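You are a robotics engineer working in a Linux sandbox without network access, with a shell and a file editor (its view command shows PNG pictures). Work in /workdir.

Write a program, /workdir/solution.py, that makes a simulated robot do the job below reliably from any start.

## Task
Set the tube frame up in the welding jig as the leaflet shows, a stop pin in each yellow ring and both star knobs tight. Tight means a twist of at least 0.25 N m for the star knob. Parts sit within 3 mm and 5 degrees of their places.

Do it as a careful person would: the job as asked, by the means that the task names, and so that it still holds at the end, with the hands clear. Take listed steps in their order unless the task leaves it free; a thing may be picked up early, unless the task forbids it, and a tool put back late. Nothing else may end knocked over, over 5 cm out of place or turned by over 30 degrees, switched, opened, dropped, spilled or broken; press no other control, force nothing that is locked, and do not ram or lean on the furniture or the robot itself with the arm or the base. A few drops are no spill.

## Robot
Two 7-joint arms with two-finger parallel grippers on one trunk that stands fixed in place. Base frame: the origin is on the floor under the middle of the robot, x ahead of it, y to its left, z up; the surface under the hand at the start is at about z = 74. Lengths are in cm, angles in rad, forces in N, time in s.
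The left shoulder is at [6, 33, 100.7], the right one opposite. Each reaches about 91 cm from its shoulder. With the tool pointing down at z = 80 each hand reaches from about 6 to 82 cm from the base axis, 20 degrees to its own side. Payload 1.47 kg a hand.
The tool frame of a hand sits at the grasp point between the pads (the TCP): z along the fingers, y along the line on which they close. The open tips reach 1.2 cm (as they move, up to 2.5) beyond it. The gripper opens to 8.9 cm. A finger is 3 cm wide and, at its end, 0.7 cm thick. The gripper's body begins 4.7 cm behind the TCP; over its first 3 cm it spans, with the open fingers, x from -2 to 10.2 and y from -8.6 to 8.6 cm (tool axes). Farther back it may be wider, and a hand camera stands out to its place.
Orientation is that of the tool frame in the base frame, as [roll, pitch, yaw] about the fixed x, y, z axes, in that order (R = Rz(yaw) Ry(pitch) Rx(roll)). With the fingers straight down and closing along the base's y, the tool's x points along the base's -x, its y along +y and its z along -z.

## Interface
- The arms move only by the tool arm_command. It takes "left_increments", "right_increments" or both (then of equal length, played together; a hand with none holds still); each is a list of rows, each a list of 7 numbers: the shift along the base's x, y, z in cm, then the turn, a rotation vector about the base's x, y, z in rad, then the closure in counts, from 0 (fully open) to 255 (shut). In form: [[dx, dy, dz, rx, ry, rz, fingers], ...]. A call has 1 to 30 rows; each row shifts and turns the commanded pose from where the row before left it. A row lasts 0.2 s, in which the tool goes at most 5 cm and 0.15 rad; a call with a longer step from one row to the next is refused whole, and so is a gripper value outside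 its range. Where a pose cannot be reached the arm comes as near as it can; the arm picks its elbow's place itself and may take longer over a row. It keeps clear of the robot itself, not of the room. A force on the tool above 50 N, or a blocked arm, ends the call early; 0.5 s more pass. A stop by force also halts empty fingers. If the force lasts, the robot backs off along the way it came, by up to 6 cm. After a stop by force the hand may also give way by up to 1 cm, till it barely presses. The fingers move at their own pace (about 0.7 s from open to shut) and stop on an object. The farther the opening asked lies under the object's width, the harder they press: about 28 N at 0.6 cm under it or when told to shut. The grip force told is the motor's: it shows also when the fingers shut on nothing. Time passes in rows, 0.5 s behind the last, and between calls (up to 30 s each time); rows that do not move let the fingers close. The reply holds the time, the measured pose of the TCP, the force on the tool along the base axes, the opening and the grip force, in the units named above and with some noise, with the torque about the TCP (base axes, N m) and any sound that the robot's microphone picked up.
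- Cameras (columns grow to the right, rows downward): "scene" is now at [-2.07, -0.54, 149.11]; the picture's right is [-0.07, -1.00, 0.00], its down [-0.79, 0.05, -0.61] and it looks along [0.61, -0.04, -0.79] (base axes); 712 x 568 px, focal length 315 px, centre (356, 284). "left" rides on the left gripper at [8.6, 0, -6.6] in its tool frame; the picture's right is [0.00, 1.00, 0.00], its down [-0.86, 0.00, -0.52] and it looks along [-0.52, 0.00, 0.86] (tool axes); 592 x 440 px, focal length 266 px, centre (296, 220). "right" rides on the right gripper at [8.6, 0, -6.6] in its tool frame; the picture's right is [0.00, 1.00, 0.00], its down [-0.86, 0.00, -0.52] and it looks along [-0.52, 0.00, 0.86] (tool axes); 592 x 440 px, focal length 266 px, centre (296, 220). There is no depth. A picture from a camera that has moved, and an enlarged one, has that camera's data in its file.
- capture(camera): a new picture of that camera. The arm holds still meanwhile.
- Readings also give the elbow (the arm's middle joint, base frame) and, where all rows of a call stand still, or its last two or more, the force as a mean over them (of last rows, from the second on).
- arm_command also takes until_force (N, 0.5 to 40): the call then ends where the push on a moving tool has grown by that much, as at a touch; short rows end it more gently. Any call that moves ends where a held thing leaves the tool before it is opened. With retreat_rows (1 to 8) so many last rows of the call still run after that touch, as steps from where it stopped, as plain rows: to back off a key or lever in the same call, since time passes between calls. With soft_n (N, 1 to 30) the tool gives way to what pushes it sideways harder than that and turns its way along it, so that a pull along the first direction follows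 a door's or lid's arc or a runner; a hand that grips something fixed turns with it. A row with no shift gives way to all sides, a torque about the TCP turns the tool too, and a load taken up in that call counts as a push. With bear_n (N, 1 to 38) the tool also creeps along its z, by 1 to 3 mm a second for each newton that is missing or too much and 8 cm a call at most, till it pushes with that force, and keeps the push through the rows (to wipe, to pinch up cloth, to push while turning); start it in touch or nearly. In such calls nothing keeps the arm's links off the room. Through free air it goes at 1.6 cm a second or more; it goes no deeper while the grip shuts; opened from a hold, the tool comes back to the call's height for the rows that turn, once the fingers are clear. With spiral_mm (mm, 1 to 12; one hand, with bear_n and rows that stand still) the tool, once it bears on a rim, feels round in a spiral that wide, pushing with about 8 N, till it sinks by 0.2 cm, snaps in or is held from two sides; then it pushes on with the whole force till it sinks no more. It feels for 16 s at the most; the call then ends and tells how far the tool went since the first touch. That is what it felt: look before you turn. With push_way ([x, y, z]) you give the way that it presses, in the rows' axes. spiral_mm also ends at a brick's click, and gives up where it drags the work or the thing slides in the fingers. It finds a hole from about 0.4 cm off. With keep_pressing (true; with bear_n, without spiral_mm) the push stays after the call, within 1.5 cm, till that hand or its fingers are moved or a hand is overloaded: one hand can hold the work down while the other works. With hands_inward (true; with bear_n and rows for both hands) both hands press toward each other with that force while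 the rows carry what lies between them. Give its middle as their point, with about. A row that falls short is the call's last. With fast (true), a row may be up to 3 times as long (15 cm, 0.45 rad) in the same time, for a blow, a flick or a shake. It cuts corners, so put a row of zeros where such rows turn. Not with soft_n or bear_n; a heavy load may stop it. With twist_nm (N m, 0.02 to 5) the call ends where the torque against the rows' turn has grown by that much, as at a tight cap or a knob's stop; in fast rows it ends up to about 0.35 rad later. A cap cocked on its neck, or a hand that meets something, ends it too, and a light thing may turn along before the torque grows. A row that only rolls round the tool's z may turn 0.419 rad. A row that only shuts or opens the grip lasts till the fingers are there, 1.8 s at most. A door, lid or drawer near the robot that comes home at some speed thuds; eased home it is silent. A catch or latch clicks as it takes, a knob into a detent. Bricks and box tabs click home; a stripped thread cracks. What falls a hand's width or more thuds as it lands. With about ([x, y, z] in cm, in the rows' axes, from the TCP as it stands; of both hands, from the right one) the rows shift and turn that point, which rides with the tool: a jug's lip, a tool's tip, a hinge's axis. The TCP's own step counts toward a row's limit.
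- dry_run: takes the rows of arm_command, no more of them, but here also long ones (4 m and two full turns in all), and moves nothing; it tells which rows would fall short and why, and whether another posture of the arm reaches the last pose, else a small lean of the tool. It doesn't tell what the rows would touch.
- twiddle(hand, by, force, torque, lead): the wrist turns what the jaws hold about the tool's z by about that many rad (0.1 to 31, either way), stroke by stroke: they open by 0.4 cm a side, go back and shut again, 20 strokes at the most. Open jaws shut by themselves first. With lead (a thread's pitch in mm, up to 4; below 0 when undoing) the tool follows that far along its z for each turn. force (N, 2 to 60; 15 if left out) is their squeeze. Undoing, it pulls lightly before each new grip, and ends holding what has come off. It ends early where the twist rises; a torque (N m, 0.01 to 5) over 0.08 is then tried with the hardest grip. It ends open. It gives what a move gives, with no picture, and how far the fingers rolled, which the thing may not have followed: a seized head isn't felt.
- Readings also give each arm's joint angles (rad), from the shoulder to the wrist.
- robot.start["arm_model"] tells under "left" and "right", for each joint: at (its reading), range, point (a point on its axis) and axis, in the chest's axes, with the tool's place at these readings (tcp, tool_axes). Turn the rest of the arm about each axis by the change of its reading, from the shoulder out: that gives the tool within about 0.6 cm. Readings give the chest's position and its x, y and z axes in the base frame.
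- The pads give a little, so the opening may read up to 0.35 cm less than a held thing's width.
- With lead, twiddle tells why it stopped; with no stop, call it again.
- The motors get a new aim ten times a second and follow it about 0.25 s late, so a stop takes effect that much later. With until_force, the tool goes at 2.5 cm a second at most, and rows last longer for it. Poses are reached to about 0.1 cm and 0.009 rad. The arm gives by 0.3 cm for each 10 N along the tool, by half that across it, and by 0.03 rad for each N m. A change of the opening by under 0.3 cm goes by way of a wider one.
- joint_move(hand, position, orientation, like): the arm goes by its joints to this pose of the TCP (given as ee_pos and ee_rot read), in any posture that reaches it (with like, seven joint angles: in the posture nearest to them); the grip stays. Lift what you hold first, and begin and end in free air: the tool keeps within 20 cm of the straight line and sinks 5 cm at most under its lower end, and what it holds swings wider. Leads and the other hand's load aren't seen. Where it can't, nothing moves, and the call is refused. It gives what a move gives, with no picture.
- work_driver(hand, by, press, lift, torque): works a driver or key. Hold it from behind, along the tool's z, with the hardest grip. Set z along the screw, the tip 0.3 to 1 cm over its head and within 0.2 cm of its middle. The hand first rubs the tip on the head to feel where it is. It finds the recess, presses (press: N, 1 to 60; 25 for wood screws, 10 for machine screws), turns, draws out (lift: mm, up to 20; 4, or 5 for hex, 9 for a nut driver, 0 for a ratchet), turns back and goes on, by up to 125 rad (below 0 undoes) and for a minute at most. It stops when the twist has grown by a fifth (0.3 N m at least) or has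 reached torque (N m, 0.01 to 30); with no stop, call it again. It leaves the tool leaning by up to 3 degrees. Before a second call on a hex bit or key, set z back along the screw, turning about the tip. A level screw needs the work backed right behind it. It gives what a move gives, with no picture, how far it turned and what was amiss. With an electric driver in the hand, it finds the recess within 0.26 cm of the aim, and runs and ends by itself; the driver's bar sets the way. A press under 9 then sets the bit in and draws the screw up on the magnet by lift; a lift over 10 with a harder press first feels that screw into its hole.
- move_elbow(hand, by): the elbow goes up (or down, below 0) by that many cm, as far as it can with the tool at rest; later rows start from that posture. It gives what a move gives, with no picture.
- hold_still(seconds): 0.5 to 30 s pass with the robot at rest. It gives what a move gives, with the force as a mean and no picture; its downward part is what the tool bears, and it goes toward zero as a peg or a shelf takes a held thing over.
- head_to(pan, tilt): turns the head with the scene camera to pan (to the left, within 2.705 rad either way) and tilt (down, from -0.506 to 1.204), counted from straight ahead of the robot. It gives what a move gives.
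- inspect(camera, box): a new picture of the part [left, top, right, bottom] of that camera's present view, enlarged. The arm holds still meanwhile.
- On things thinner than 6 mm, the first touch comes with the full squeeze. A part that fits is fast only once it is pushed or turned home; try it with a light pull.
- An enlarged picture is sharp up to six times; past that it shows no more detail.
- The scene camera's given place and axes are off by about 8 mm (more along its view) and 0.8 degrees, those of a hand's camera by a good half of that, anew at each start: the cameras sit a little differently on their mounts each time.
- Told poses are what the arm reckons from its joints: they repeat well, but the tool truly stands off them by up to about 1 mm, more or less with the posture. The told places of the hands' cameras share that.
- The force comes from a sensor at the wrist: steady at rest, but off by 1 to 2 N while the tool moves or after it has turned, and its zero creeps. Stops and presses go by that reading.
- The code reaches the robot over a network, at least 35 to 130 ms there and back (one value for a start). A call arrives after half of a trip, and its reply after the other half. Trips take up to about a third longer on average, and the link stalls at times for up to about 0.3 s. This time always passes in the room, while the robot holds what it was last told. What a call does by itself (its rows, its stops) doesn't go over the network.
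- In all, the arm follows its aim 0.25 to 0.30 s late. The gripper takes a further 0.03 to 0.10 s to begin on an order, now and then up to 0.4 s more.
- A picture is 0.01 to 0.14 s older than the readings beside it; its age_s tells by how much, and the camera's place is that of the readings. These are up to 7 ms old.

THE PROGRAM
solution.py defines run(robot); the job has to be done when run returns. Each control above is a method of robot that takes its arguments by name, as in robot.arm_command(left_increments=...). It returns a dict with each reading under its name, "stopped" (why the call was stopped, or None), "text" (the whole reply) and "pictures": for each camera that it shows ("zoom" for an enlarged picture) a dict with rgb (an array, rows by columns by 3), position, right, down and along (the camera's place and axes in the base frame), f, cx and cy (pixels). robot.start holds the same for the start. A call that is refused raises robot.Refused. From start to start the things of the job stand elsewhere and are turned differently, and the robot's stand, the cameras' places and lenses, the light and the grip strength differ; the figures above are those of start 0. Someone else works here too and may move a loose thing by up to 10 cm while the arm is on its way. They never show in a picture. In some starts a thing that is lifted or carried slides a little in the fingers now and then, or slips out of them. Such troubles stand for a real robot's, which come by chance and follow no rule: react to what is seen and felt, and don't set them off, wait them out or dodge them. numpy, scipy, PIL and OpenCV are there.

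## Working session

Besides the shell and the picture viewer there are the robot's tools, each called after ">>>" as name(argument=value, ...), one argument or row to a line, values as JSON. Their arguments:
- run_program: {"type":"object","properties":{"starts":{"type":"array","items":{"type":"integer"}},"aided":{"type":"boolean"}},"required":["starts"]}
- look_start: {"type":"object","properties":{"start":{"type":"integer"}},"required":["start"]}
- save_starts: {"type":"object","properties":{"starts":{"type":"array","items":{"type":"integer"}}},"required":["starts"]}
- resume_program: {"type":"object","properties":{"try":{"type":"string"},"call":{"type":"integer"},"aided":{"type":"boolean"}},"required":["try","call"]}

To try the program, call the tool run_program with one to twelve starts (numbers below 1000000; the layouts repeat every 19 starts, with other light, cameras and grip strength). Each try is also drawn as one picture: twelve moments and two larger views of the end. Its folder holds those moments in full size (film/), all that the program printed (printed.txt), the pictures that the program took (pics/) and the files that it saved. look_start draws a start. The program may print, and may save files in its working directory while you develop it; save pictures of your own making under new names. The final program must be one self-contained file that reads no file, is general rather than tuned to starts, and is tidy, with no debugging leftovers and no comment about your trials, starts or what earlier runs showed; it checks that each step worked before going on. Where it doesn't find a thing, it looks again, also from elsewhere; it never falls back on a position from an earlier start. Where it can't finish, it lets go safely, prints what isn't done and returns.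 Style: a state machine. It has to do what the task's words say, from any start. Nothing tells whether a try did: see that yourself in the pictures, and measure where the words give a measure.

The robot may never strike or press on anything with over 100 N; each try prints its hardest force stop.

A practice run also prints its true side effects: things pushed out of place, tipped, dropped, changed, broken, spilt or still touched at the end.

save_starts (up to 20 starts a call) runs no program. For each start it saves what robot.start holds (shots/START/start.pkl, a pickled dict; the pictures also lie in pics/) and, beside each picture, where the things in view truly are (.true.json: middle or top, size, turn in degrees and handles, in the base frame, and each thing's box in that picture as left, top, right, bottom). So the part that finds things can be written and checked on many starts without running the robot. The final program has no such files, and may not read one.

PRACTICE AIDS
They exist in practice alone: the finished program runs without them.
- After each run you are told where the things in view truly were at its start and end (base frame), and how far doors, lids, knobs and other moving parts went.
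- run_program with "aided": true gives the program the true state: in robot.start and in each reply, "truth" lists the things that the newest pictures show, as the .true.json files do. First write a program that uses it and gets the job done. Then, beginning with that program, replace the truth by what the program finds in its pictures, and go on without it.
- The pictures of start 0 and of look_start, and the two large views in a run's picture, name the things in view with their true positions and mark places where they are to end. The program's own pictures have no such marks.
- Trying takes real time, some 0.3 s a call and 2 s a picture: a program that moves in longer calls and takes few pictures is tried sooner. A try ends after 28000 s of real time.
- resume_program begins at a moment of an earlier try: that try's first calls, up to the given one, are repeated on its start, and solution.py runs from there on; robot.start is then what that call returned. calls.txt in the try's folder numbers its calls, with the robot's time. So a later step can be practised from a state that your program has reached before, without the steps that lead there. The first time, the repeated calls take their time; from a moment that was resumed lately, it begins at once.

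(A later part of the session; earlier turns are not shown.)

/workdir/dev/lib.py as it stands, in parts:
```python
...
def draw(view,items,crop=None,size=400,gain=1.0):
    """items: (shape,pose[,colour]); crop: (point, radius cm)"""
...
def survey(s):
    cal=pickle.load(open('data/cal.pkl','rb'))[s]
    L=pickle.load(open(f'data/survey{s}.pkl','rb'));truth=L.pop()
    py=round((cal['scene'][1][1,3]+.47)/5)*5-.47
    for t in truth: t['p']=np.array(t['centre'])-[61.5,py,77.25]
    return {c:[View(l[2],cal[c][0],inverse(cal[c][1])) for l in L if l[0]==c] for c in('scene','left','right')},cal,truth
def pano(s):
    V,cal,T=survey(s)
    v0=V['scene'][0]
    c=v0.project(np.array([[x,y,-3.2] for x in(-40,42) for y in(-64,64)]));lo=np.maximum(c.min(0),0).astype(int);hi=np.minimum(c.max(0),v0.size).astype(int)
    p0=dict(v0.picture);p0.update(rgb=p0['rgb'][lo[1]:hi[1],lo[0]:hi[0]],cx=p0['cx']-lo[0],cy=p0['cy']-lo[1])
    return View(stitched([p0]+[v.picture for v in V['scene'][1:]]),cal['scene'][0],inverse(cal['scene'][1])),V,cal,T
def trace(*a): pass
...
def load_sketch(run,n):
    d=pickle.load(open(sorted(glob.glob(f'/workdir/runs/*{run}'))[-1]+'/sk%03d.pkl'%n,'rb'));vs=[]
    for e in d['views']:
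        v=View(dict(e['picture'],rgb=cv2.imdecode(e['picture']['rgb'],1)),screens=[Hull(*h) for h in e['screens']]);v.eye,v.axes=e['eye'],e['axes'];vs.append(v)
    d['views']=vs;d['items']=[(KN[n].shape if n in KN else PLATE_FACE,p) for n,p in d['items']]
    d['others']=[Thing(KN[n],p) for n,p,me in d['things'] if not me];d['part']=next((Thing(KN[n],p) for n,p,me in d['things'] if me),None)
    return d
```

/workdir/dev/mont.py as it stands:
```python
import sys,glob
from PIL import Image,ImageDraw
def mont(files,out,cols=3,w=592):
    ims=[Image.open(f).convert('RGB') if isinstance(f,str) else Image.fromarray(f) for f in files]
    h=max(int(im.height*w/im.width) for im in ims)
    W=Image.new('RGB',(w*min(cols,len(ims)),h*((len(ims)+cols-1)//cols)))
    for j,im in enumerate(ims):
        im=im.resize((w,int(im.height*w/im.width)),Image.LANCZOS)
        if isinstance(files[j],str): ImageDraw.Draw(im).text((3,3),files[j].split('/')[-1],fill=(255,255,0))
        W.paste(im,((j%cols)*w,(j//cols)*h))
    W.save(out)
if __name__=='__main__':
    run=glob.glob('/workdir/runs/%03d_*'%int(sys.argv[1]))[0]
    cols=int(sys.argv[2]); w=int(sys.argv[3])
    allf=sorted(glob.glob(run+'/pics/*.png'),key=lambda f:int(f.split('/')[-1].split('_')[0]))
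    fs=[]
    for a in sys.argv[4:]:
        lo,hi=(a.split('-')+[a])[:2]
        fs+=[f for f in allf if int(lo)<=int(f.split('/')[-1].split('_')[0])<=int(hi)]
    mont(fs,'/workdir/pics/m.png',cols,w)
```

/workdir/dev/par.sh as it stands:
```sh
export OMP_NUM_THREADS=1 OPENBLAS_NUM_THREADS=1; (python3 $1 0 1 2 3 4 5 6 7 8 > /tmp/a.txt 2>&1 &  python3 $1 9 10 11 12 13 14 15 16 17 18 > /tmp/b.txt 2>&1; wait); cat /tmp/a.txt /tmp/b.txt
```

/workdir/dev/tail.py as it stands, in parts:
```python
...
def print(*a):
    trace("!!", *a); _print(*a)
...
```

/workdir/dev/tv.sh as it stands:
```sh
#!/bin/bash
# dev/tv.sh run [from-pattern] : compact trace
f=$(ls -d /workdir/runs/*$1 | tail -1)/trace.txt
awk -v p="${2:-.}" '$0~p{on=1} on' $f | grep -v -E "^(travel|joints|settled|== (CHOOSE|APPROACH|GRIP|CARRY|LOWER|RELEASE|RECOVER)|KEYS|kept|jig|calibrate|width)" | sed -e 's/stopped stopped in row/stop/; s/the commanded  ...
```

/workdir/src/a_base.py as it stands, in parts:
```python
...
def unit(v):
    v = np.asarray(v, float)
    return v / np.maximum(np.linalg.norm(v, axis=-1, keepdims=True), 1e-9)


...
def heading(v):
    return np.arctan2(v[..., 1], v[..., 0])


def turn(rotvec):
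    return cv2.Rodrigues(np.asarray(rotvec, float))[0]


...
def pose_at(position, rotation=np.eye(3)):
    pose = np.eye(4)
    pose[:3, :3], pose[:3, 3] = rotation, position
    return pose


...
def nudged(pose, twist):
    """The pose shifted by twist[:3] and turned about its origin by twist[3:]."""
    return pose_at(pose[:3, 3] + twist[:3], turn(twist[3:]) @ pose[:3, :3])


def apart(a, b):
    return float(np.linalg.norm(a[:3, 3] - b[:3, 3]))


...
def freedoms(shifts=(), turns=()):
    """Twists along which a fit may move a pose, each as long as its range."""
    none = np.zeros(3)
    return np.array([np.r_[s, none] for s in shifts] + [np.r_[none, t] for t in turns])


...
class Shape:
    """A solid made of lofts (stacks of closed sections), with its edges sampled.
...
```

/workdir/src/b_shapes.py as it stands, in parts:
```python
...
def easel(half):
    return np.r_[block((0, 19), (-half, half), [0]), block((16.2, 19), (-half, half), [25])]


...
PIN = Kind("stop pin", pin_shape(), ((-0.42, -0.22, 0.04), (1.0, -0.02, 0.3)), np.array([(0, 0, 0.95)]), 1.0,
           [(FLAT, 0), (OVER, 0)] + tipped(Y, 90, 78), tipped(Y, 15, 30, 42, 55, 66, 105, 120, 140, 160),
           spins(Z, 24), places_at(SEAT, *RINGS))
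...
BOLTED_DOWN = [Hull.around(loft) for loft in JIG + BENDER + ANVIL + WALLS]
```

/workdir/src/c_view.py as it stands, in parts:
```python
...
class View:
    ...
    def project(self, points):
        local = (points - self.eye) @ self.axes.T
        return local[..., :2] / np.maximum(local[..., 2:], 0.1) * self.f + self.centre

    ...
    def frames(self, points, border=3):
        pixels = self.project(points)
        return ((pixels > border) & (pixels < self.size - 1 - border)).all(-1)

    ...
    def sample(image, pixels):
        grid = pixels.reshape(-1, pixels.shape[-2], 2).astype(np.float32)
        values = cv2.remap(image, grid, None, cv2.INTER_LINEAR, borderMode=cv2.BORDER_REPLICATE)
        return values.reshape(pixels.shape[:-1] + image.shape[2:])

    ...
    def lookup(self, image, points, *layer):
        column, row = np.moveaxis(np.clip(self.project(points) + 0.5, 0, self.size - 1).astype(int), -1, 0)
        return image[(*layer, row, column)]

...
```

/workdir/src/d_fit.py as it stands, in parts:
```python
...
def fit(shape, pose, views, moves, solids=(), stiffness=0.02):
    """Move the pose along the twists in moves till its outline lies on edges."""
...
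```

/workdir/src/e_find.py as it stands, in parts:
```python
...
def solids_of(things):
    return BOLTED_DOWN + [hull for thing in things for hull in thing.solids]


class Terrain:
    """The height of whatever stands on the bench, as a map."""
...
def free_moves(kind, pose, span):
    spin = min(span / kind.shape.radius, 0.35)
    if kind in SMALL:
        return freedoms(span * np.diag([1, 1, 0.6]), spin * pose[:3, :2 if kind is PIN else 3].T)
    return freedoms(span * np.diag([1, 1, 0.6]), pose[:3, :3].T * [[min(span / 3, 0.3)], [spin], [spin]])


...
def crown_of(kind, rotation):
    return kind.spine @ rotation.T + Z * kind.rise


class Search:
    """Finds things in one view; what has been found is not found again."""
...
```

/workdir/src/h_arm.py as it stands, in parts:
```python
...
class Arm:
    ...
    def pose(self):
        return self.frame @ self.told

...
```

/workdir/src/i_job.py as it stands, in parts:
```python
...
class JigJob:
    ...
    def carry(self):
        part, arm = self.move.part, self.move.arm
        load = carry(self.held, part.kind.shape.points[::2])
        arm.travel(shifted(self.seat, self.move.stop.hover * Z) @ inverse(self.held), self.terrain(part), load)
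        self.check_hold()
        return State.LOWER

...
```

```bash
cd /workdir && cat > dev/t.py <<'E'
from lib import *
import re
M=pickle.load(open('shots/0/start.pkl','rb'))['arm_model']
def fk(n,q):
    m=M[n];T=np.eye(4);P=[];A=[]
    for p,a,q0,qq in zip(m['point'],m['axis'],m['at'],q):
        P.append(carry(T,p));A.append(T[:3,:3]@a)
        R=turn(unit(a)*(qq-q0));T=T@pose_at(np.array(p)-R@p,R)
    return T@pose_at(m['tcp'],np.array(m['tool_axes']).T),np.array(P),np.array(A)
rows=[]
for f in sorted(glob.glob('runs/01[3-7]*/trace.txt')):
    n=None;g=None
    for l in open(f):
        if l.startswith('calibrate'): py=float(re.findall(r'\[(.*?)\]',l)[1].split()[1])
        if l.startswith('travel'): n=l.split()[1]
        if l.startswith('joints') and n=='right':
            q=np.array(re.search(r'\[(.*?)\]',l).group(1).split(),float);T,P,A=fk(n,q);o=np.array([61.5,py,77.25-100.7])
            rows.append(((P[5]-o)[1],f[5:16],T[:3,3]-o,T[:3,2],P[3]-o,P[5]-o,P[6]-o,A[5]))
rows.sort(key=lambda r:r[0])
for r in rows[:14]: print(*r[1:])
T,P,A=fk('right',[-0.4,-0.64,0,1.82,0,1.97,-0.4]);print(P)
# wall from the hand's picture
d=load_sketch('017_start34',47);v=d['views'][0];print(v.eye,v.f)
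d=load_sketch('017_start34',48);v=d['views'][0];print(v.eye,v.f,v.size)
im=v.rgb.copy()
for y,c in ((-62.5,(255,0,0)),(-64.5,(0,255,0)),(-68.5,(0,0,255))):
  for x in (41.5,43.5):
    for q in v.project(np.array([[x,y,z] for z in np.arange(-3.25,30,1.)])): cv2.circle(im,tuple(q.astype(int)),2,c,-1)
cv2.imwrite('pics/m.png',im[:700,-1000:,::-1])
E
python3 dev/t.py
```

```text
017_start34 [  8.6  -48.44   5.94] [ 0.38  0.43 -0.82] [-35.96 -50.16  44.56] [ -6.12 -53.87  26.44] [  2.98 -54.95  18.2 ] [0.59 0.57 0.57]
017_start34 [  8.73 -47.95   4.73] [ 0.37  0.44 -0.82] [-35.39 -50.38  43.94] [ -5.8  -53.6   25.31] [  3.23 -54.59  16.98] [0.59 0.57 0.57]
017_start34 [  8.93 -48.38   4.78] [ 0.33  0.37 -0.87] [-33.92 -44.37  43.87] [ -4.36 -52.15  26.6 ] [  4.05 -53.99  17.79] [0.64 0.58 0.49]
015_start0/ [-10.15 -51.66   4.57] [ 0.17  0.21 -0.96] [-43.26 -35.76  49.32] [-19.23 -50.98  28.73] [-12.65 -54.74  19.02] [0.74 0.62 0.26]
015_start0/ [-10.18 -51.73   5.9 ] [ 0.17  0.19 -0.97] [-43.86 -35.24  49.75] [-19.35 -50.84  30.02] [-12.66 -54.62  20.39] [0.73 0.64 0.25]
017_start37 [-12.97 -50.71   6.04] [-0.25  0.08 -0.97] [-41.14 -36.52  49.21] [-13.52 -49.48  31.82] [ -9.27 -51.87  20.51] [ 0.42  0.91 -0.03]
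017_start37 [-13.22 -50.31   4.26] [-0.25  0.07 -0.97] [-40.6  -36.48  48.91] [-13.74 -48.94  30.04] [ -9.49 -51.35  18.73] [ 0.41  0.91 -0.04]
017_start34 [-11.67 -50.04   5.75] [ 0. -0. -1.] [-46.58 -43.67  51.82] [-19.2  -48.63  30.41] [-11.7  -50.03  20.73] [ 0.18  0.98 -0.  ]
017_start34 [-11.81 -49.54   3.93] [-0.01  0.   -1.  ] [-45.45 -43.69  51.44] [-19.12 -48.26  28.66] [-11.71 -49.6   18.91] [0.18 0.98 0.  ]
017_start25 [  6.85 -51.27   4.61] [ 0.01  0.   -1.  ] [-30.87 -33.7   38.98] [ -0.22 -47.76  29.2 ] [  6.63 -51.3   19.59] [0.47 0.88 0.01]
016_start6/ [  6.4  -51.29   3.84] [-0.  0. -1.] [-30.65 -33.38  38.76] [ -0.26 -47.66  28.52] [  6.41 -51.3   18.82] [0.48 0.88 0.  ]
016_start6/ [  6.47 -51.04   5.31] [ 0.    0.01 -1.  ] [-30.96 -33.32  39.27] [ -0.25 -47.61  30.  ] [  6.45 -51.16  20.29] [0.48 0.88 0.01]
014_start17 [  3.89 -50.59   5.55] [ 0.25  0.04 -0.97] [-36.72 -35.62  45.08] [ -8.43 -47.54  28.04] [  0.2  -51.23  20.06] [0.51 0.84 0.17]
017_start25 [  6.52 -51.08   5.78] [ 0. -0. -1.] [-31.14 -33.45  39.5 ] [ -0.27 -47.51  30.43] [  6.49 -51.04  20.76] [ 0.46  0.89 -0.  ]
[[  6.   -33.     0.  ]
 [  6.   -33.     0.  ]
 [-10.12 -26.18  23.5 ]
 [ -6.23 -27.82  26.64]
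 [ 20.21 -39.01  46.85]
 [ 20.21 -39.01  46.85]
 [ 27.14 -41.94  37.09]]
[ 10.51 -45.83  16.95] 338.6
[-64.01  -9.16  72.34] 1444.8 [2521 1022]
```

View /workdir/pics/m.png

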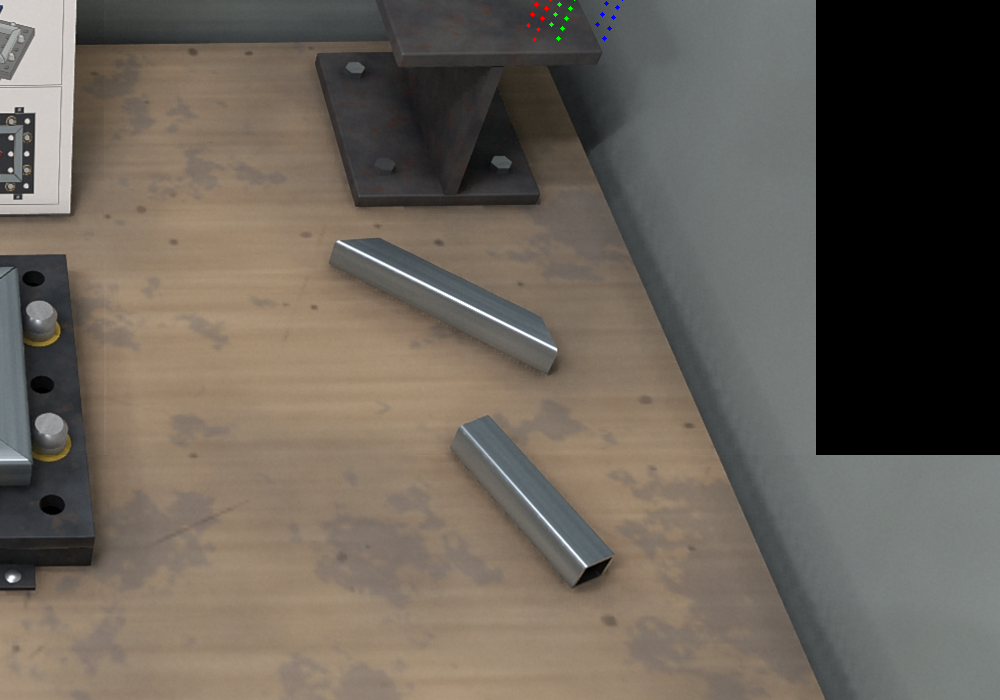

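```bash
cd /workdir && cat > dev/t.py <<'E'
from lib import *
rows=[]
for s in range(19):
    V,cal,T=survey(s);v=V['scene'][0]
    # band edge on right wall: scan on the plane y=-66
    zs=np.arange(20,60,0.05);out=[]
    for x in (-10,0,10,20,30):
        p=np.array([[[x+dx,-66,z] for z in zs] for dx in np.arange(-3,3.1,.5)])
        if not v.frames(p).mean()>.6: continue
        g=v.sample(v.rgb.mean(2).astype(np.float32),v.project(p)).mean(0);d=(g[30:]-g[:-30])
        out.append(zs[15+d.argmax()])
    zb=[]
    for y in (-40,-30,30,40):
        p=np.array([[[44,y+dx,z] for z in zs] for dx in np.arange(-3,3.1,.5)])
        g=v.sample(v.rgb.mean(2).astype(np.float32),v.project(p)).mean(0);d=(g[30:]-g[:-30]);zb.append(zs[15+d.argmax()])
    print(s,v.eye,np.array(out),np.array(zb))
    rows.append((*v.eye,(np.median(out)-v.eye[2])/(-66-v.eye[1]),(np.median(zb)-v.eye[2])/(44-v.eye[0])))
r=np.array(rows);A=np.c_[np.ones(len(r)),-r[:,3]];b=r[:,2]-r[:,3]*r[:,1]
x=least_squares(lambda x:A@x-b,[40,-66],loss='cauchy',f_scale=.2);print(x.x,x.fun);print((x.x[0]-r[:,2])/r[:,4]+r[:,0])
E
python3 dev/t.py
```

```text
0 [-63.68   4.74  71.25] [23.8  31.5  31.55 31.75] [32.55 32.4  32.55 33.  ]
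1 [-63.39   5.16  72.58] [31.5  31.55 32.45] [32.35 32.35 32.95 32.35]
2 [-63.32   9.39  70.69] [23.4 31.6 32.6] [32.3  32.35 33.   32.7 ]
3 [-63.6    9.6   70.96] [34.45 23.25 32.7  31.6  31.65] [32.25 32.35 33.05 33.  ]
4 [-62.76   6.56  73.58] [31.6] [32.55 32.6  33.   32.3 ]
5 [-62.77   5.28  71.37] [31.6  31.7  32.15] [32.9 32.3 32.5 32.3]
6 [-62.67   5.58  70.3 ] [28.3 23.8 31.5 31.5 32.1] [33.1  32.5  32.25 32.4 ]
7 [-63.87   1.01  71.54] [31.5  31.5  31.55] [32.45 32.95 32.8  32.4 ]
8 [-63.37  14.49  71.61] [31.65 31.9 ] [32.4  32.35 33.1  32.95]
9 [-63.33   0.23  71.17] [31.6 31.7] [32.85 33.05 32.4  32.35]
10 [-65.73   0.83  72.06] [31.9  31.8  32.25 32.5 ] [32.4  33.15 32.2  32.35]
11 [-63.54   9.52  71.33] [34.05 22.85 32.55 31.6  31.55] [32.4  32.35 33.   32.4 ]
12 [-63.5    9.03  71.05] [34.15 23.   31.75 32.   31.65] [32.6 32.4 32.8 33. ]
13 [-64.61   0.69  73.15] [32.3  31.35 31.45] [32.35 32.3  32.9  33.1 ]
14 [-63.82   0.35  72.79] [29.35 31.55 31.4  31.45 31.5 ] [32.95 32.45 33.15 32.35]
15 [-63.69  -9.07  70.87] [31.15 32.35 31.4  31.35 31.4 ] [32.95 33.   32.4  32.35]
16 [-63.58   1.28  70.93] [31.45] [32.3 32.3 33.  32.3]
17 [-63.39   5.19  71.19] [23.4  32.2  31.85 32.1 ] [32.65 32.4  32.95 32.4 ]
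18 [-62.     1.23  73.36] [28.65 31.7  32.   31.95 31.8 ] [32.85 33.1  32.45 32.75]
[ 32.49 -64.43] [ 0.08  0.03  0.07  0.02 -0.02 -0.09  0.13  0.05 -0.07 -0.1  -0.53  0.06 -0.09  0.05  0.06 -0.    0.11 -0.35 -0.29]
[44.18 43.64 44.11 44.53 44.23 43.76 43.9  44.38 44.52 44.39 43.69 43.76 44.6  44.37 44.57 44.53 43.48 44.11 44.82]
```

```bash
cd /workdir && grep -E "^sketch.*survey" runs/017_start22/trace.txt | tr '\n' ' '; grep -E "^found" runs/017_start22/trace.txt | sed -n 3p | cut -c500-; cat dev/jig.py dev/sk.py;  W=200 dev/tv.sh 017_start22 | grep -E "^(lowered long|spiral|rests|!!)" | tail -32; python3 dev/jig.py 700 017_start22:23 017_start23:36
```

```text
sketch 1 survey sketch 3 survey sketch 23 survey sketch 39 survey sketch 46 survey sketch 52 survey sketch 61 survey sketch 68 survey sketch 75 survey sketch 82 survey sketch 89 survey sketch 105 survey sketch 121 survey 10] 1.00 0.65) (stop pin [13.41 32.76 -2.13] 0.17 0.59) (stop pin [-22.93 11.98 -2.04] -0.01 0.56) (stop pin [10.09 12.43 -0.10] 1.00 0.43)
"""crop of the jig in survey sketches: run:n ..."""
from lib import *
ims=[]
for a in sys.argv[2:]:
    r,n=a.split(':');d=load_sketch(r,int(n))
    ims.append(label(draw(d['views'][0],d['items'],((0,0,0),22),900,1.2)[130:740],a))
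mont(ims,'pics/m.png',2,int(sys.argv[1]))
"""python3 dev/sk.py 012_start3 cols width n1 n2 ..."""
from lib import *
ims=[]
for n in sys.argv[4:]:
    d=load_sketch(sys.argv[1],int(n))
    ims+=[label(draw(v,d['items']),n+' '+d['name']) for v in d['views']]
mont(ims,'pics/m.png',int(sys.argv[2]),int(sys.argv[3]))
lowered long tube 0 stay -0.10 [-0.80 0 -1.50] [-0.12 0.06 0.94 0.36 0.04 0.09]
lowered long tube 1 stay -0.02 [0 0.40 -2.00] [0.01 0.05 0.97 0.22 -0.16 0.12]
lowered long tube 2 stay 0.04 [-0.40 0.20 -1.90] [-0.12 0.01 0.93 0.43 -0.30 0.09]
lowered long tube 3 stay 0.10 [0 -0.20 -1.80] [0.01 0.12 0.97 0.20 -0.49 0.13]
!! lower: the long tube does not go into its place
lowered long tube 0 stay -0.20 [-0.30 0.40 -1.40] [-0.15 0.05 0.92 0.63 0.04 0.31]
lowered long tube 1 stay -0.20 [-0.80 0.10 -0.30] [-0.02 0.02 0.97 0.38 -0.33 0.05]
lowered long tube 2 stay -0.20 [-0.90 0.30 0.30] [-0.11 0.01 0.94 0.20 -0.46 0.34]
lowered long tube 3 stay -0.12 [0 0.20 -0.10] [-0.08 0.03 0.95 0.29 -0.05 -0.05]
!! lower: the long tube does not go into its place
lowered long tube 0 stay -0.04 [-1.10 0.70 -1.30] [-0.10 0.03 0.96 0 -0.04 0.10]
lowered long tube 1 stay 0.05 [-0.20 -0.50 -1.00] [0.09 0.07 0.97 0.42 0.39 -0.05]
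lowered long tube 2 stay 0.10 [-0.20 0 -1.70] [-0.18 0.03 0.90 0.03 -0.21 0.21]
lowered long tube 3 stay 0.17 [0.40 0.50 -1.80] [-0.01 0.14 0.95 -0.06 -0.04 -0.03]
!! lower: the long tube does not go into its place
lowered long tube 0 stay -0.09 [-0.10 -0.70 -1.80] [-0.21 -0.04 0.89 0.10 -0.15 0.17]
lowered long tube 1 stay -0.01 [-0.40 -0.20 -2.30] [0.04 0.05 0.96 0.27 -0.06 -0.01]
lowered long tube 2 stay 0.07 [-0.40 0 -1.40] [-0.19 0.11 0.92 0.25 -0.36 0.23]
lowered long tube 3 stay 0.12 [-0.70 0.10 0.50] [-0.06 0.04 0.93 0.04 -0.09 0.29]
!! lower: the long tube does not go into its place
lowered long tube 0 stay -0.11 [-1.00 0.40 -1.50] [-0.05 0.07 0.93 0.13 -0.33 0.01]
lowered long tube 1 stay -0.05 [-0.50 -0.70 -1.90] [0.03 0.01 0.90 0.53 -0.24 -0.02]
lowered long tube 2 stay 0.03 [-0.10 0.10 -2.00] [-0.01 0.01 0.14 -0.06 -0.13 -0.05]
rests long tube [0 0.04 0.10 0 0 -0.04] 0.56 0.36 1.69
rests short tube [0.05 -0.01 0.01 0 0 -0.05] 0.71 0.67 1.12
rests short tube [0.12 -0.01 0.04 0 0 -0.09] 0.55 0.54 1.40
rests cross tube [0.03 -0.02 0.03 0 0 0.03] 0.79 0.61 1.18
rests clamp bar [0.01 -0.01 0.03 0 0 -0.15] 0.73 0.69 1.85
rests clamp bar [0.09 -0.04 0.11 0 0 -0.13] 0.73 0.61 1.53
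spiral left [-0.03 0.03 0.03 -0.01 -0.01 0]
rests star knob [0 0 0.10 0 0 0.17] 0.68 0.45 1.83
rests star knob [0 0.01 0.08 0 0 0.03] 0.77 0.51 1.40
```

View /workdir/pics/m.png

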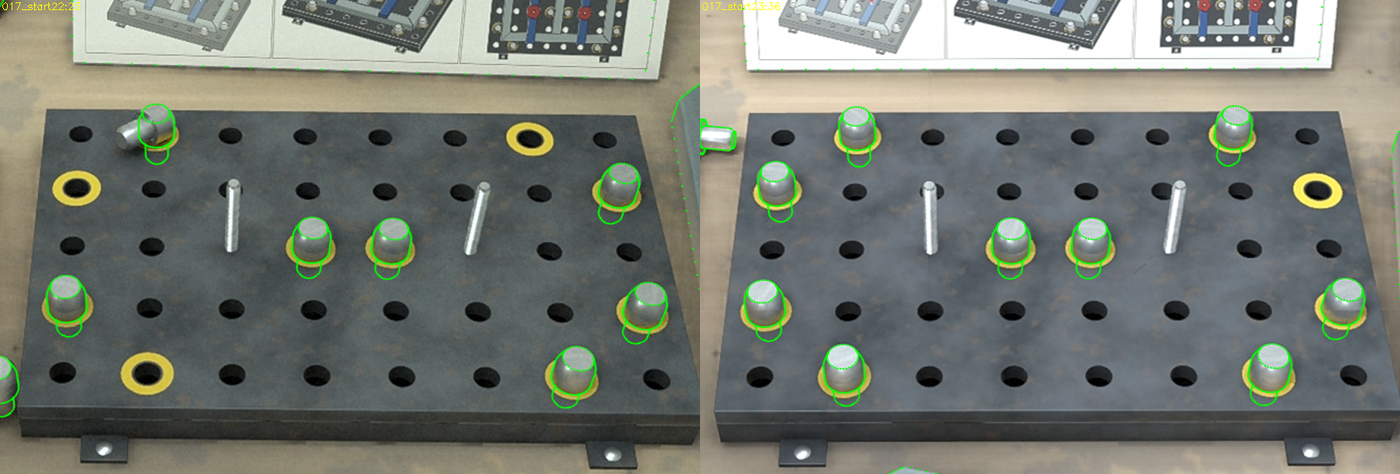

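```bash
cd /workdir && cat > dev/t.py <<'E'
from lib import *
d=load_sketch('017_start22',23);v=d['views'][0]
th=[t for t in d['others'] if apart(t.pose,pose_at((10,12.5,0)))>1]
S=Search(v,th);kind=PIN;solids=solids_of(th);ter=Terrain(solids)
col=cv2.inRange(v.tones,*(S.wood+kind.colour))&S.unclaimed
ims=[]
for name,m in(('usual',S.usual_matches),('odd',S.odd_matches)):
    L=[x for x in m(kind,24,col,ter,solids)];print(name,len(L),max(x.support for x in L))
    L=sorted([x for x in L if apart(x.pose,pose_at((10,12.5,0)))<4],key=lambda x:-x.support)
    for x in L[:4]: print(x.pose[:3,3],x.pose[:3,2],x.support,x.seen);ims.append(draw(v,[(kind.shape,x.pose)],((10,12.5,1),4),300))
P=pose_at((10.1,13,0.95),turn(Z*-1.0)@turn(Y*1.5));x=max((fit(kind.shape,nudged(P,np.r_[0*Z,a*Z]),[v],free_moves(kind,P,.5),solids) for a in(-.3,0,.3)),key=lambda x:x.support);print('true',x.pose[:3,3],x.pose[:3,2],x.support)
print(v.lookup(v.tones,x.pose[:3,3]+crown_of(kind,x.pose[:3,:3]))-S.wood,kind.colour)
ims.append(draw(v,[(kind.shape,x.pose)],((10,12.5,1),4),300));ims.append(draw(v,[],((10,12.5,1),4),300))
v.rgb=v.rgb.copy();v.rgb[col>0,0]=255;ims.append(draw(v,[],((10,12.5,1),4),300))
mont(ims,'pics/m.png',4,300)
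E
python3 dev/t.py; for k in "stop pin" "long tube" "short tube" "cross tube" "clamp bar" "star knob"; do echo $k; cat runs/01[5-7]*/trace.txt | grep "^rests $k" | sed 's/.*\] //' | sort -n | head -7 | tr '\n' ';'; echo; done
```

```text
usual 25 0.42075706660467715
[ 9.51 13.15  1.02] [ 0.68 -0.71 -0.17] 0.42075706660467715 1.0
[10.09 12.43 -0.1 ] [0. 0. 1.] 0.33312771781716777 0.7531333560768182
[ 9.5  13.11  1.07] [ 0.35 -0.91  0.24] 0.33275695838647795 1.0
[10.25 12.2   1.05] [-0.84  0.44  0.31] 0.3214884312627156 1.0
odd 67 0.6354060014579286
[ 9.17 13.15  1.34] [ 0.69 -0.7  -0.19] 0.4389997642029779 1.0
[ 9.22 13.08  1.34] [ 0.25 -0.91  0.33] 0.35550674344581984 1.0
[ 9.22 13.07  1.35] [ 0.27 -0.91  0.31] 0.35256383027680865 1.0
[ 8.53 12.81  1.6 ] [-0.58 -0.62  0.53] 0.34669157034010945 1.0
true [ 9.69 13.16  0.86] [ 0.69 -0.71 -0.16] 0.42701295022698826
[[ 0.09 -0.11  0.16]] ((-0.42, -0.22, 0.04), (1.0, -0.02, 0.3))
stop pin
0.62 1.40;0.62 1.41;0.63 1.70;0.64 1.37;0.64 1.40;0.64 1.45;0.64 1.66;
long tube
0.52 1.64;0.56 0.36 1.69;0.57 0.36 1.69;0.58 0.36 1.69;0.58 1.69;0.59 1.69;0.59 1.70;
short tube
0.51 1.41;0.54 1.32;0.55 0.54 1.40;0.58 0.68 1.40;0.58 1.41;0.62 1.26;0.63 0.56 1.31;
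cross tube
0.57 1.30;0.63 1.24;0.66 0.68 1.31;0.69 1.29;0.70 0.75 1.41;0.70 1.32;0.72 1.15;
clamp bar
0.58 1.44;0.63 0.50 1.47;0.66 0.48 1.47;0.69 0.57 1.61;0.70 1.69;0.70 1.78;0.72 0.54 1.61;
star knob
0.65 1.80;0.67 0.45 1.24;0.67 1.84;0.67 1.97;0.68 0.45 1.83;0.68 0.45 1.84;0.68 0.46 1.93;
```

View /workdir/pics/m.png

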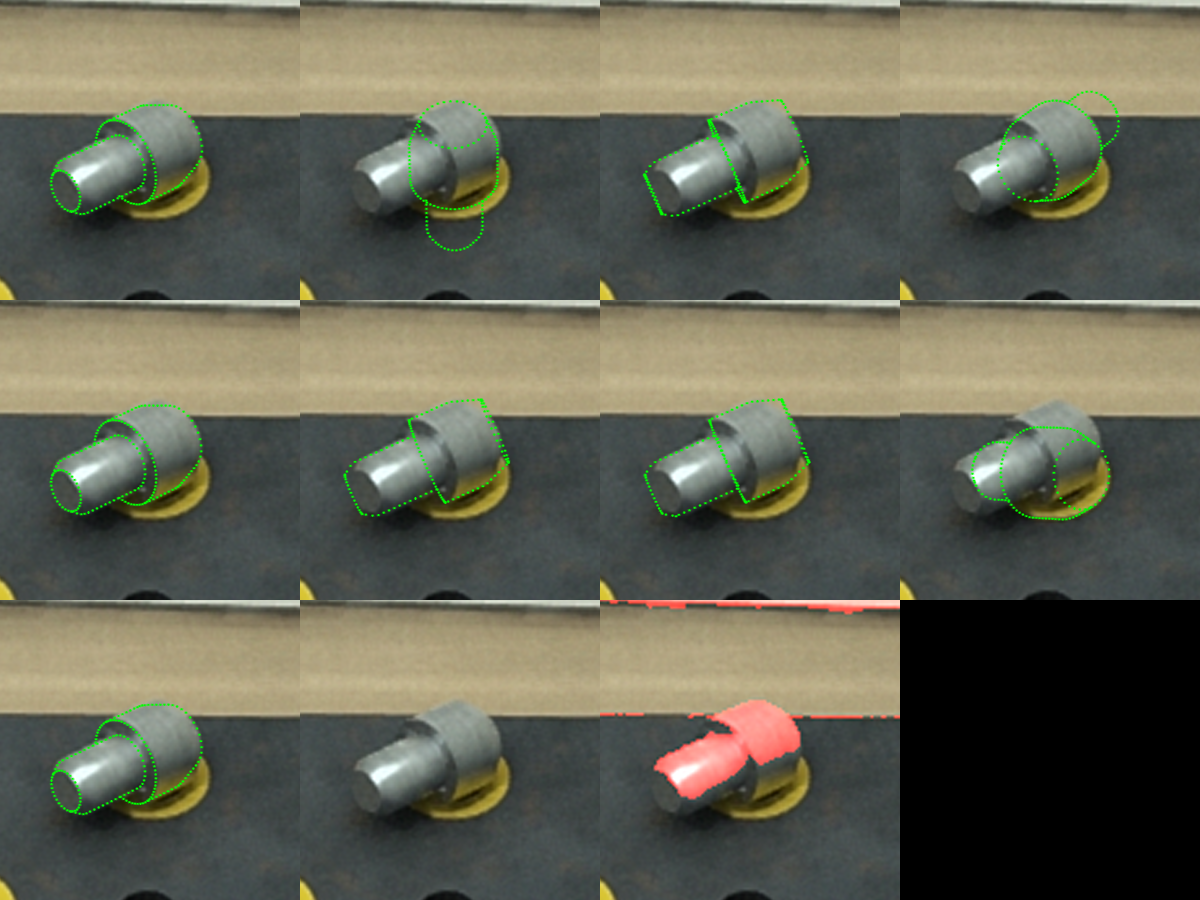

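```bash
cd /workdir && cat > dev/t.py <<'E'
from lib import *
cv2.setNumThreads(1)
hs=(20.2,20.5,20.7,20.9,21.1,21.2,21.3,21.5);sh=[Shape([easel(h)],1.0) for h in hs];print(hs)
for s in map(int,sys.argv[1:]):
    v,V,cal,T=pano(s)
    P=[P for n,P,su in pickle.load(open(f'data/found{s}.pkl','rb')) if n=='leaflet'][0]
    ms=[fit(x,P,[v],freedoms([.4*X,1.2*Y],[.02*Z]),BOLTED_DOWN,0.002) for x in sh]
    b=max(ms,key=lambda m:m.support);print(s,np.array([m.support for m in ms]),b.pose[:3,3],np.degrees(heading(b.pose[:3,0])).round(1))
E
bash dev/par.sh dev/t.py
```

```text
(20.2, 20.5, 20.7, 20.9, 21.1, 21.2, 21.3, 21.5)
0 [0.65 0.81 0.74 0.76 0.75 0.64 0.61 0.75] [21.41 -0.84 -3.25] 0.8
1 [0.64 0.82 0.74 0.76 0.76 0.64 0.64 0.76] [21.56 -0.18 -3.25] 0.1
2 [0.71 0.75 0.73 0.79 0.67 0.75 0.79 0.67] [20.37 -0.14 -3.25] 0.0
3 [0.63 0.78 0.71 0.74 0.74 0.64 0.64 0.73] [21.45 -2.6  -3.25] -1.5
4 [0.64 0.67 0.67 0.72 0.61 0.66 0.73 0.61] [20.35 -0.1  -3.25] 0.0
5 [0.64 0.8  0.75 0.76 0.75 0.65 0.64 0.75] [21.27 -0.1  -3.25] -0.1
6 [0.68 0.74 0.72 0.79 0.66 0.73 0.8  0.66] [20.62  0.06 -3.25] -0.3
7 [0.7  0.69 0.72 0.76 0.65 0.73 0.79 0.65] [20.37 -0.01 -3.25] 0.0
8 [0.7  0.74 0.76 0.81 0.7  0.77 0.81 0.69] [20.37  0.18 -3.25] 0.1
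(20.2, 20.5, 20.7, 20.9, 21.1, 21.2, 21.3, 21.5)
9 [0.65 0.8  0.75 0.75 0.76 0.61 0.62 0.76] [20.73  3.29 -3.25] 1.6
10 [0.67 0.69 0.72 0.77 0.65 0.74 0.79 0.66] [18.71  0.64 -3.25] 1.1
11 [0.66 0.78 0.72 0.72 0.73 0.63 0.58 0.73] [20.51  3.5  -3.25] -2.9
12 [0.63 0.79 0.73 0.72 0.74 0.64 0.61 0.72] [19.4   3.6  -3.25] 0.9
13 [0.69 0.68 0.75 0.77 0.65 0.75 0.79 0.66] [20.36 -0.02 -3.25] -0.0
14 [0.64 0.8  0.73 0.74 0.75 0.64 0.62 0.74] [20.63 -4.84 -3.25] -0.4
15 [0.64 0.81 0.73 0.72 0.71 0.62 0.6  0.72] [21.62  0.25 -3.25] 0.0
16 [0.65 0.77 0.67 0.79 0.73 0.66 0.64 0.76] [20.57  0.18 -3.25] 1.2
17 [0.65 0.81 0.74 0.75 0.77 0.64 0.62 0.76] [22.36 -0.01 -3.25] 0.3
18 [0.67 0.71 0.68 0.77 0.63 0.69 0.78 0.63] [20.32 -0.02 -3.25] -0.0
```

```bash
cd /workdir && W=220 dev/tv.sh 017_start37 | grep -B7 -A1 -E "^!!" | grep -v "^found"; echo; for r in runs/017*; do awk '/^move/{k=$2} /^hold/{if($(NF-2)>b){b=$(NF-2);e=$(NF-1);s=$NF}} /^sketch.*hold/{if(k!="stop"&&k!="star"&&(e<0.33||b<0.45))print FILENAME,$2,k,b,e,s; b=0} /^examined/{if($(NF-2)<0.5||(k!="stop"&&k!="star"&&$(NF-1)<0.38))print FILENAME,k,$0}' $r/trace.txt; done
```

```text
sketch 1 survey
move stop pin right 0.30 True [-21.08 -5.26 -1.10] [0 0 1.00] to [5.00 -17.50 -0.10] [0 0 1.00]
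examined [0 -0.02 0 0 0 0] 0.60 0.40 1.00
sketch 2 examine
grip 0 (4.00 4.00) [0 0 1.99] [0 0 -1.00] [0 0 -1.00]
stop 7 (right hand): the held thing left the tool; the commanded pose is now the measured one [-0.10 -0.10 -0.40] [0.04 0.03 0.02 0 0 -0.01]
!! grip: the right arm was stopped: stopped in row 7 (right hand): the held thing left the tool; the commanded pose is now the measured one
== SURVEY 126.10
--
lowered stop pin 0 stay 0.71 [-0.10 0.10 -0.90] [0.02 0.02 0.75 0.14 -0.34 0]
rests stop pin [0.01 0 0.03 0 0 0] 0.72 0.48 1.44
sketch 15 rests
move stop pin left 0.20 True [-20.92 36.77 -1.10] [0 0 1.00] to [0 2.50 -0.10] [0 0 1.00]
examined [0.01 0.01 0 0 0 0] 0.75 0.50 1.00
sketch 16 examine
grip 0.19 (4.00 4.00) [0 0 1.99] [0 0 -1.00] [0 0 -1.00]
!! grip: the fingers shut to 0.0 cm, which is not the stop pin
== SURVEY 308.10
--
examined [-0.02 0.15 0 0 0 0.73] 0.71 0.36 1.60
sketch 56 examine
grip 19.80 (4.10 3.00) [0 -2.78 0] [0 0 -1.00] [-0.58 0.58 -0.58]
hold [0.10 -0.02 -0.24 0 -0.02 0.02] 0.41 0.09 1.77
hold [0.13 -0.02 -0.24 0 -0.03 0.03] 0.41 0.09 1.75
hold [0.14 -0.02 -0.24 0 -0.04 0.03] 0.41 0.09 1.75
sketch 57 hold
!! lower: cannot see how the short tube sits in the fingers
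stop 13 (right hand): force  [0.30 -0.20 -0.20] [0.10 0.04 1.01 0 0 0]

runs/017_start37/trace.txt 52 short 0.54 0.27 1.21
runs/017_start37/trace.txt short examined [0.30 0.00 0.00 0.00 0.00 0.01] 0.73 0.14 1.16
runs/017_start37/trace.txt short examined [-0.02 0.15 0.00 -0.00 -0.00 0.73] 0.71 0.36 1.60
runs/017_start37/trace.txt 57 short 0.41 0.09 1.77
runs/017_start37/trace.txt short examined [0.34 0.00 0.00 0.00 0.00 -0.00] 0.73 0.15 1.15
```

```bash
cd /workdir && W=220 dev/tv.sh 017_start37 "sketch 50" | grep -v -E "^(found|stop )" | head -64; python3 dev/sk.py 017_start37 4 400 51 52 54 56 57 55
```

```text
sketch 50 rests
move short tube right 1.20 True [-13.70 -50.61 -2.00] [0 0 1.00] to [0 15.00 1.15] [0 0 1.00]
examined [-0.02 -0.01 0 0 0 -0.08] 0.74 0.69 1.00
sketch 51 examine
grip 1.20 (4.10 4.10) [0.51 0 1.91] [-0.25 0.07 -0.97] [0.26 0 -0.97]
hold [0.05 -0.01 0.29 -0.05 -0.04 -0.17] 0.53 0.26 1.26
hold [0.04 -0.01 0.32 -0.04 -0.08 -0.16] 0.54 0.27 1.21
hold [0.04 -0.01 0.32 -0.04 -0.09 -0.17] 0.53 0.27 1.26
sketch 52 hold
lowered short tube 0 stay -0.20 [-0.10 -0.30 -1.30] [-0.04 0.01 0.13 -0.11 0.32 -0.12]
rests short tube [0.05 0.01 0.07 0 0 -0.03] 0.73 0.34 1.03
sketch 53 rests
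move short tube right 2.72 True [-0.01 -15.05 0.87] [0 0 1.00] to [0 -15.00 1.15] [0 0 1.00]
examined [0.30 0 0 0 0 0.01] 0.73 0.14 1.16
sketch 54 examine
sketch 55 around
around [-0.01 -15.05 0.87] ([0.05 -15.14 1.15] [0.01 1.00 0] 0.51)
move short tube right 19.80 False [0.05 -15.14 1.15] [0.01 1.00 0] to [-24.00 0 -1.64] [-0.41 0.41 0.82]
examined [-0.02 0.15 0 0 0 0.73] 0.71 0.36 1.60
sketch 56 examine
grip 19.80 (4.10 3.00) [0 -2.78 0] [0 0 -1.00] [-0.58 0.58 -0.58]
hold [0.10 -0.02 -0.24 0 -0.02 0.02] 0.41 0.09 1.77
hold [0.13 -0.02 -0.24 0 -0.03 0.03] 0.41 0.09 1.75
hold [0.14 -0.02 -0.24 0 -0.04 0.03] 0.41 0.09 1.75
sketch 57 hold
!! lower: cannot see how the short tube sits in the fingers
== SURVEY 826.20
lost
sketch 58 survey
move short tube right 0.61 True [-25.23 1.15 -2.00] [0 0 1.00] to [0 -15.00 1.15] [0 0 1.00]
examined [-0.01 0.02 0 0 0 -0.02] 0.70 0.58 1.00
sketch 59 examine
grip 0.31 (4.10 4.10) [0 0 1.58] [0 0 -1.00] [0 0 -1.00]
hold [0.05 0.01 -0.08 0 0.10 -0.08] 0.70 0.51 1.63
hold [0.05 0.01 -0.11 0 0.37 -0.11] 0.71 0.52 1.62
hold [0.05 0.01 -0.12 0 0.42 -0.11] 0.71 0.52 1.62
sketch 60 hold
lowered short tube 0 stay -0.15 [0.60 0.30 2.60] [0.08 0.01 0.05 -0.30 -0.73 0.12]
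rests short tube [-0.05 -0.10 -0.31 0 0 0.10] 0.74 0.16 1.16
sketch 61 rests
move short tube right 2.72 True [-0.05 -15.10 0.84] [0 0 1.00] to [0 -15.00 1.15] [0 0 1.00]
examined [0.34 0 0 0 0 0] 0.73 0.15 1.15
sketch 62 examine
sketch 63 around
around [-0.05 -15.10 0.84] ([0.34 -15.18 2.61] [-0.14 0.10 0.99] 0.51)
move short tube right 1.44 True [0.34 -15.18 2.61] [-0.14 0.10 0.99] to [0 -15.00 1.15] [0 0 1.00]
examined [-0.39 0.13 -1.43 5.76 7.97 0.44] 0.70 0.67 2.16
sketch 64 examine
move cross tube right 1.68 True [13.52 -43.74 -2.00] [0 0 1.00] to [0 0 1.15] [0 0 1.00]
examined [-0.02 -0.03 0 0 0 -0.04] 0.76 0.57 1.00
sketch 65 examine
grip 1.68 (4.10 4.10) [-3.40 0 1.58] [0 0 -1.00] [0 0 -1.00]
hold [0.02 0 -0.06 0 -0.19 -0.34] 0.70 0.63 1.54
hold [0.02 0 -0.04 0 -0.31 -0.34] 0.70 0.64 1.54
hold [0.02 0 -0.04 0 -0.34 -0.34] 0.70 0.64 1.54
sketch 66 hold
lowered cross tube 0 stay -0.15 [0.50 -0.20 1.60] [0.03 0.03 0.03 0.17 0.06 -0.06]
rests cross tube [-0.03 0.02 0.10 0 0 0.06] 0.70 0.75 1.41
sketch 67 rests
== SURVEY 922.10
lost
sketch 68 survey
move clamp bar left 0.88 True [4.65 53.74 -2.65] [0 0 1.00] to [0 -7.50 3.00] [0 0 1.00]
examined [0.06 0 0 0 0 0.05] 0.86 0.78 1.00
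```

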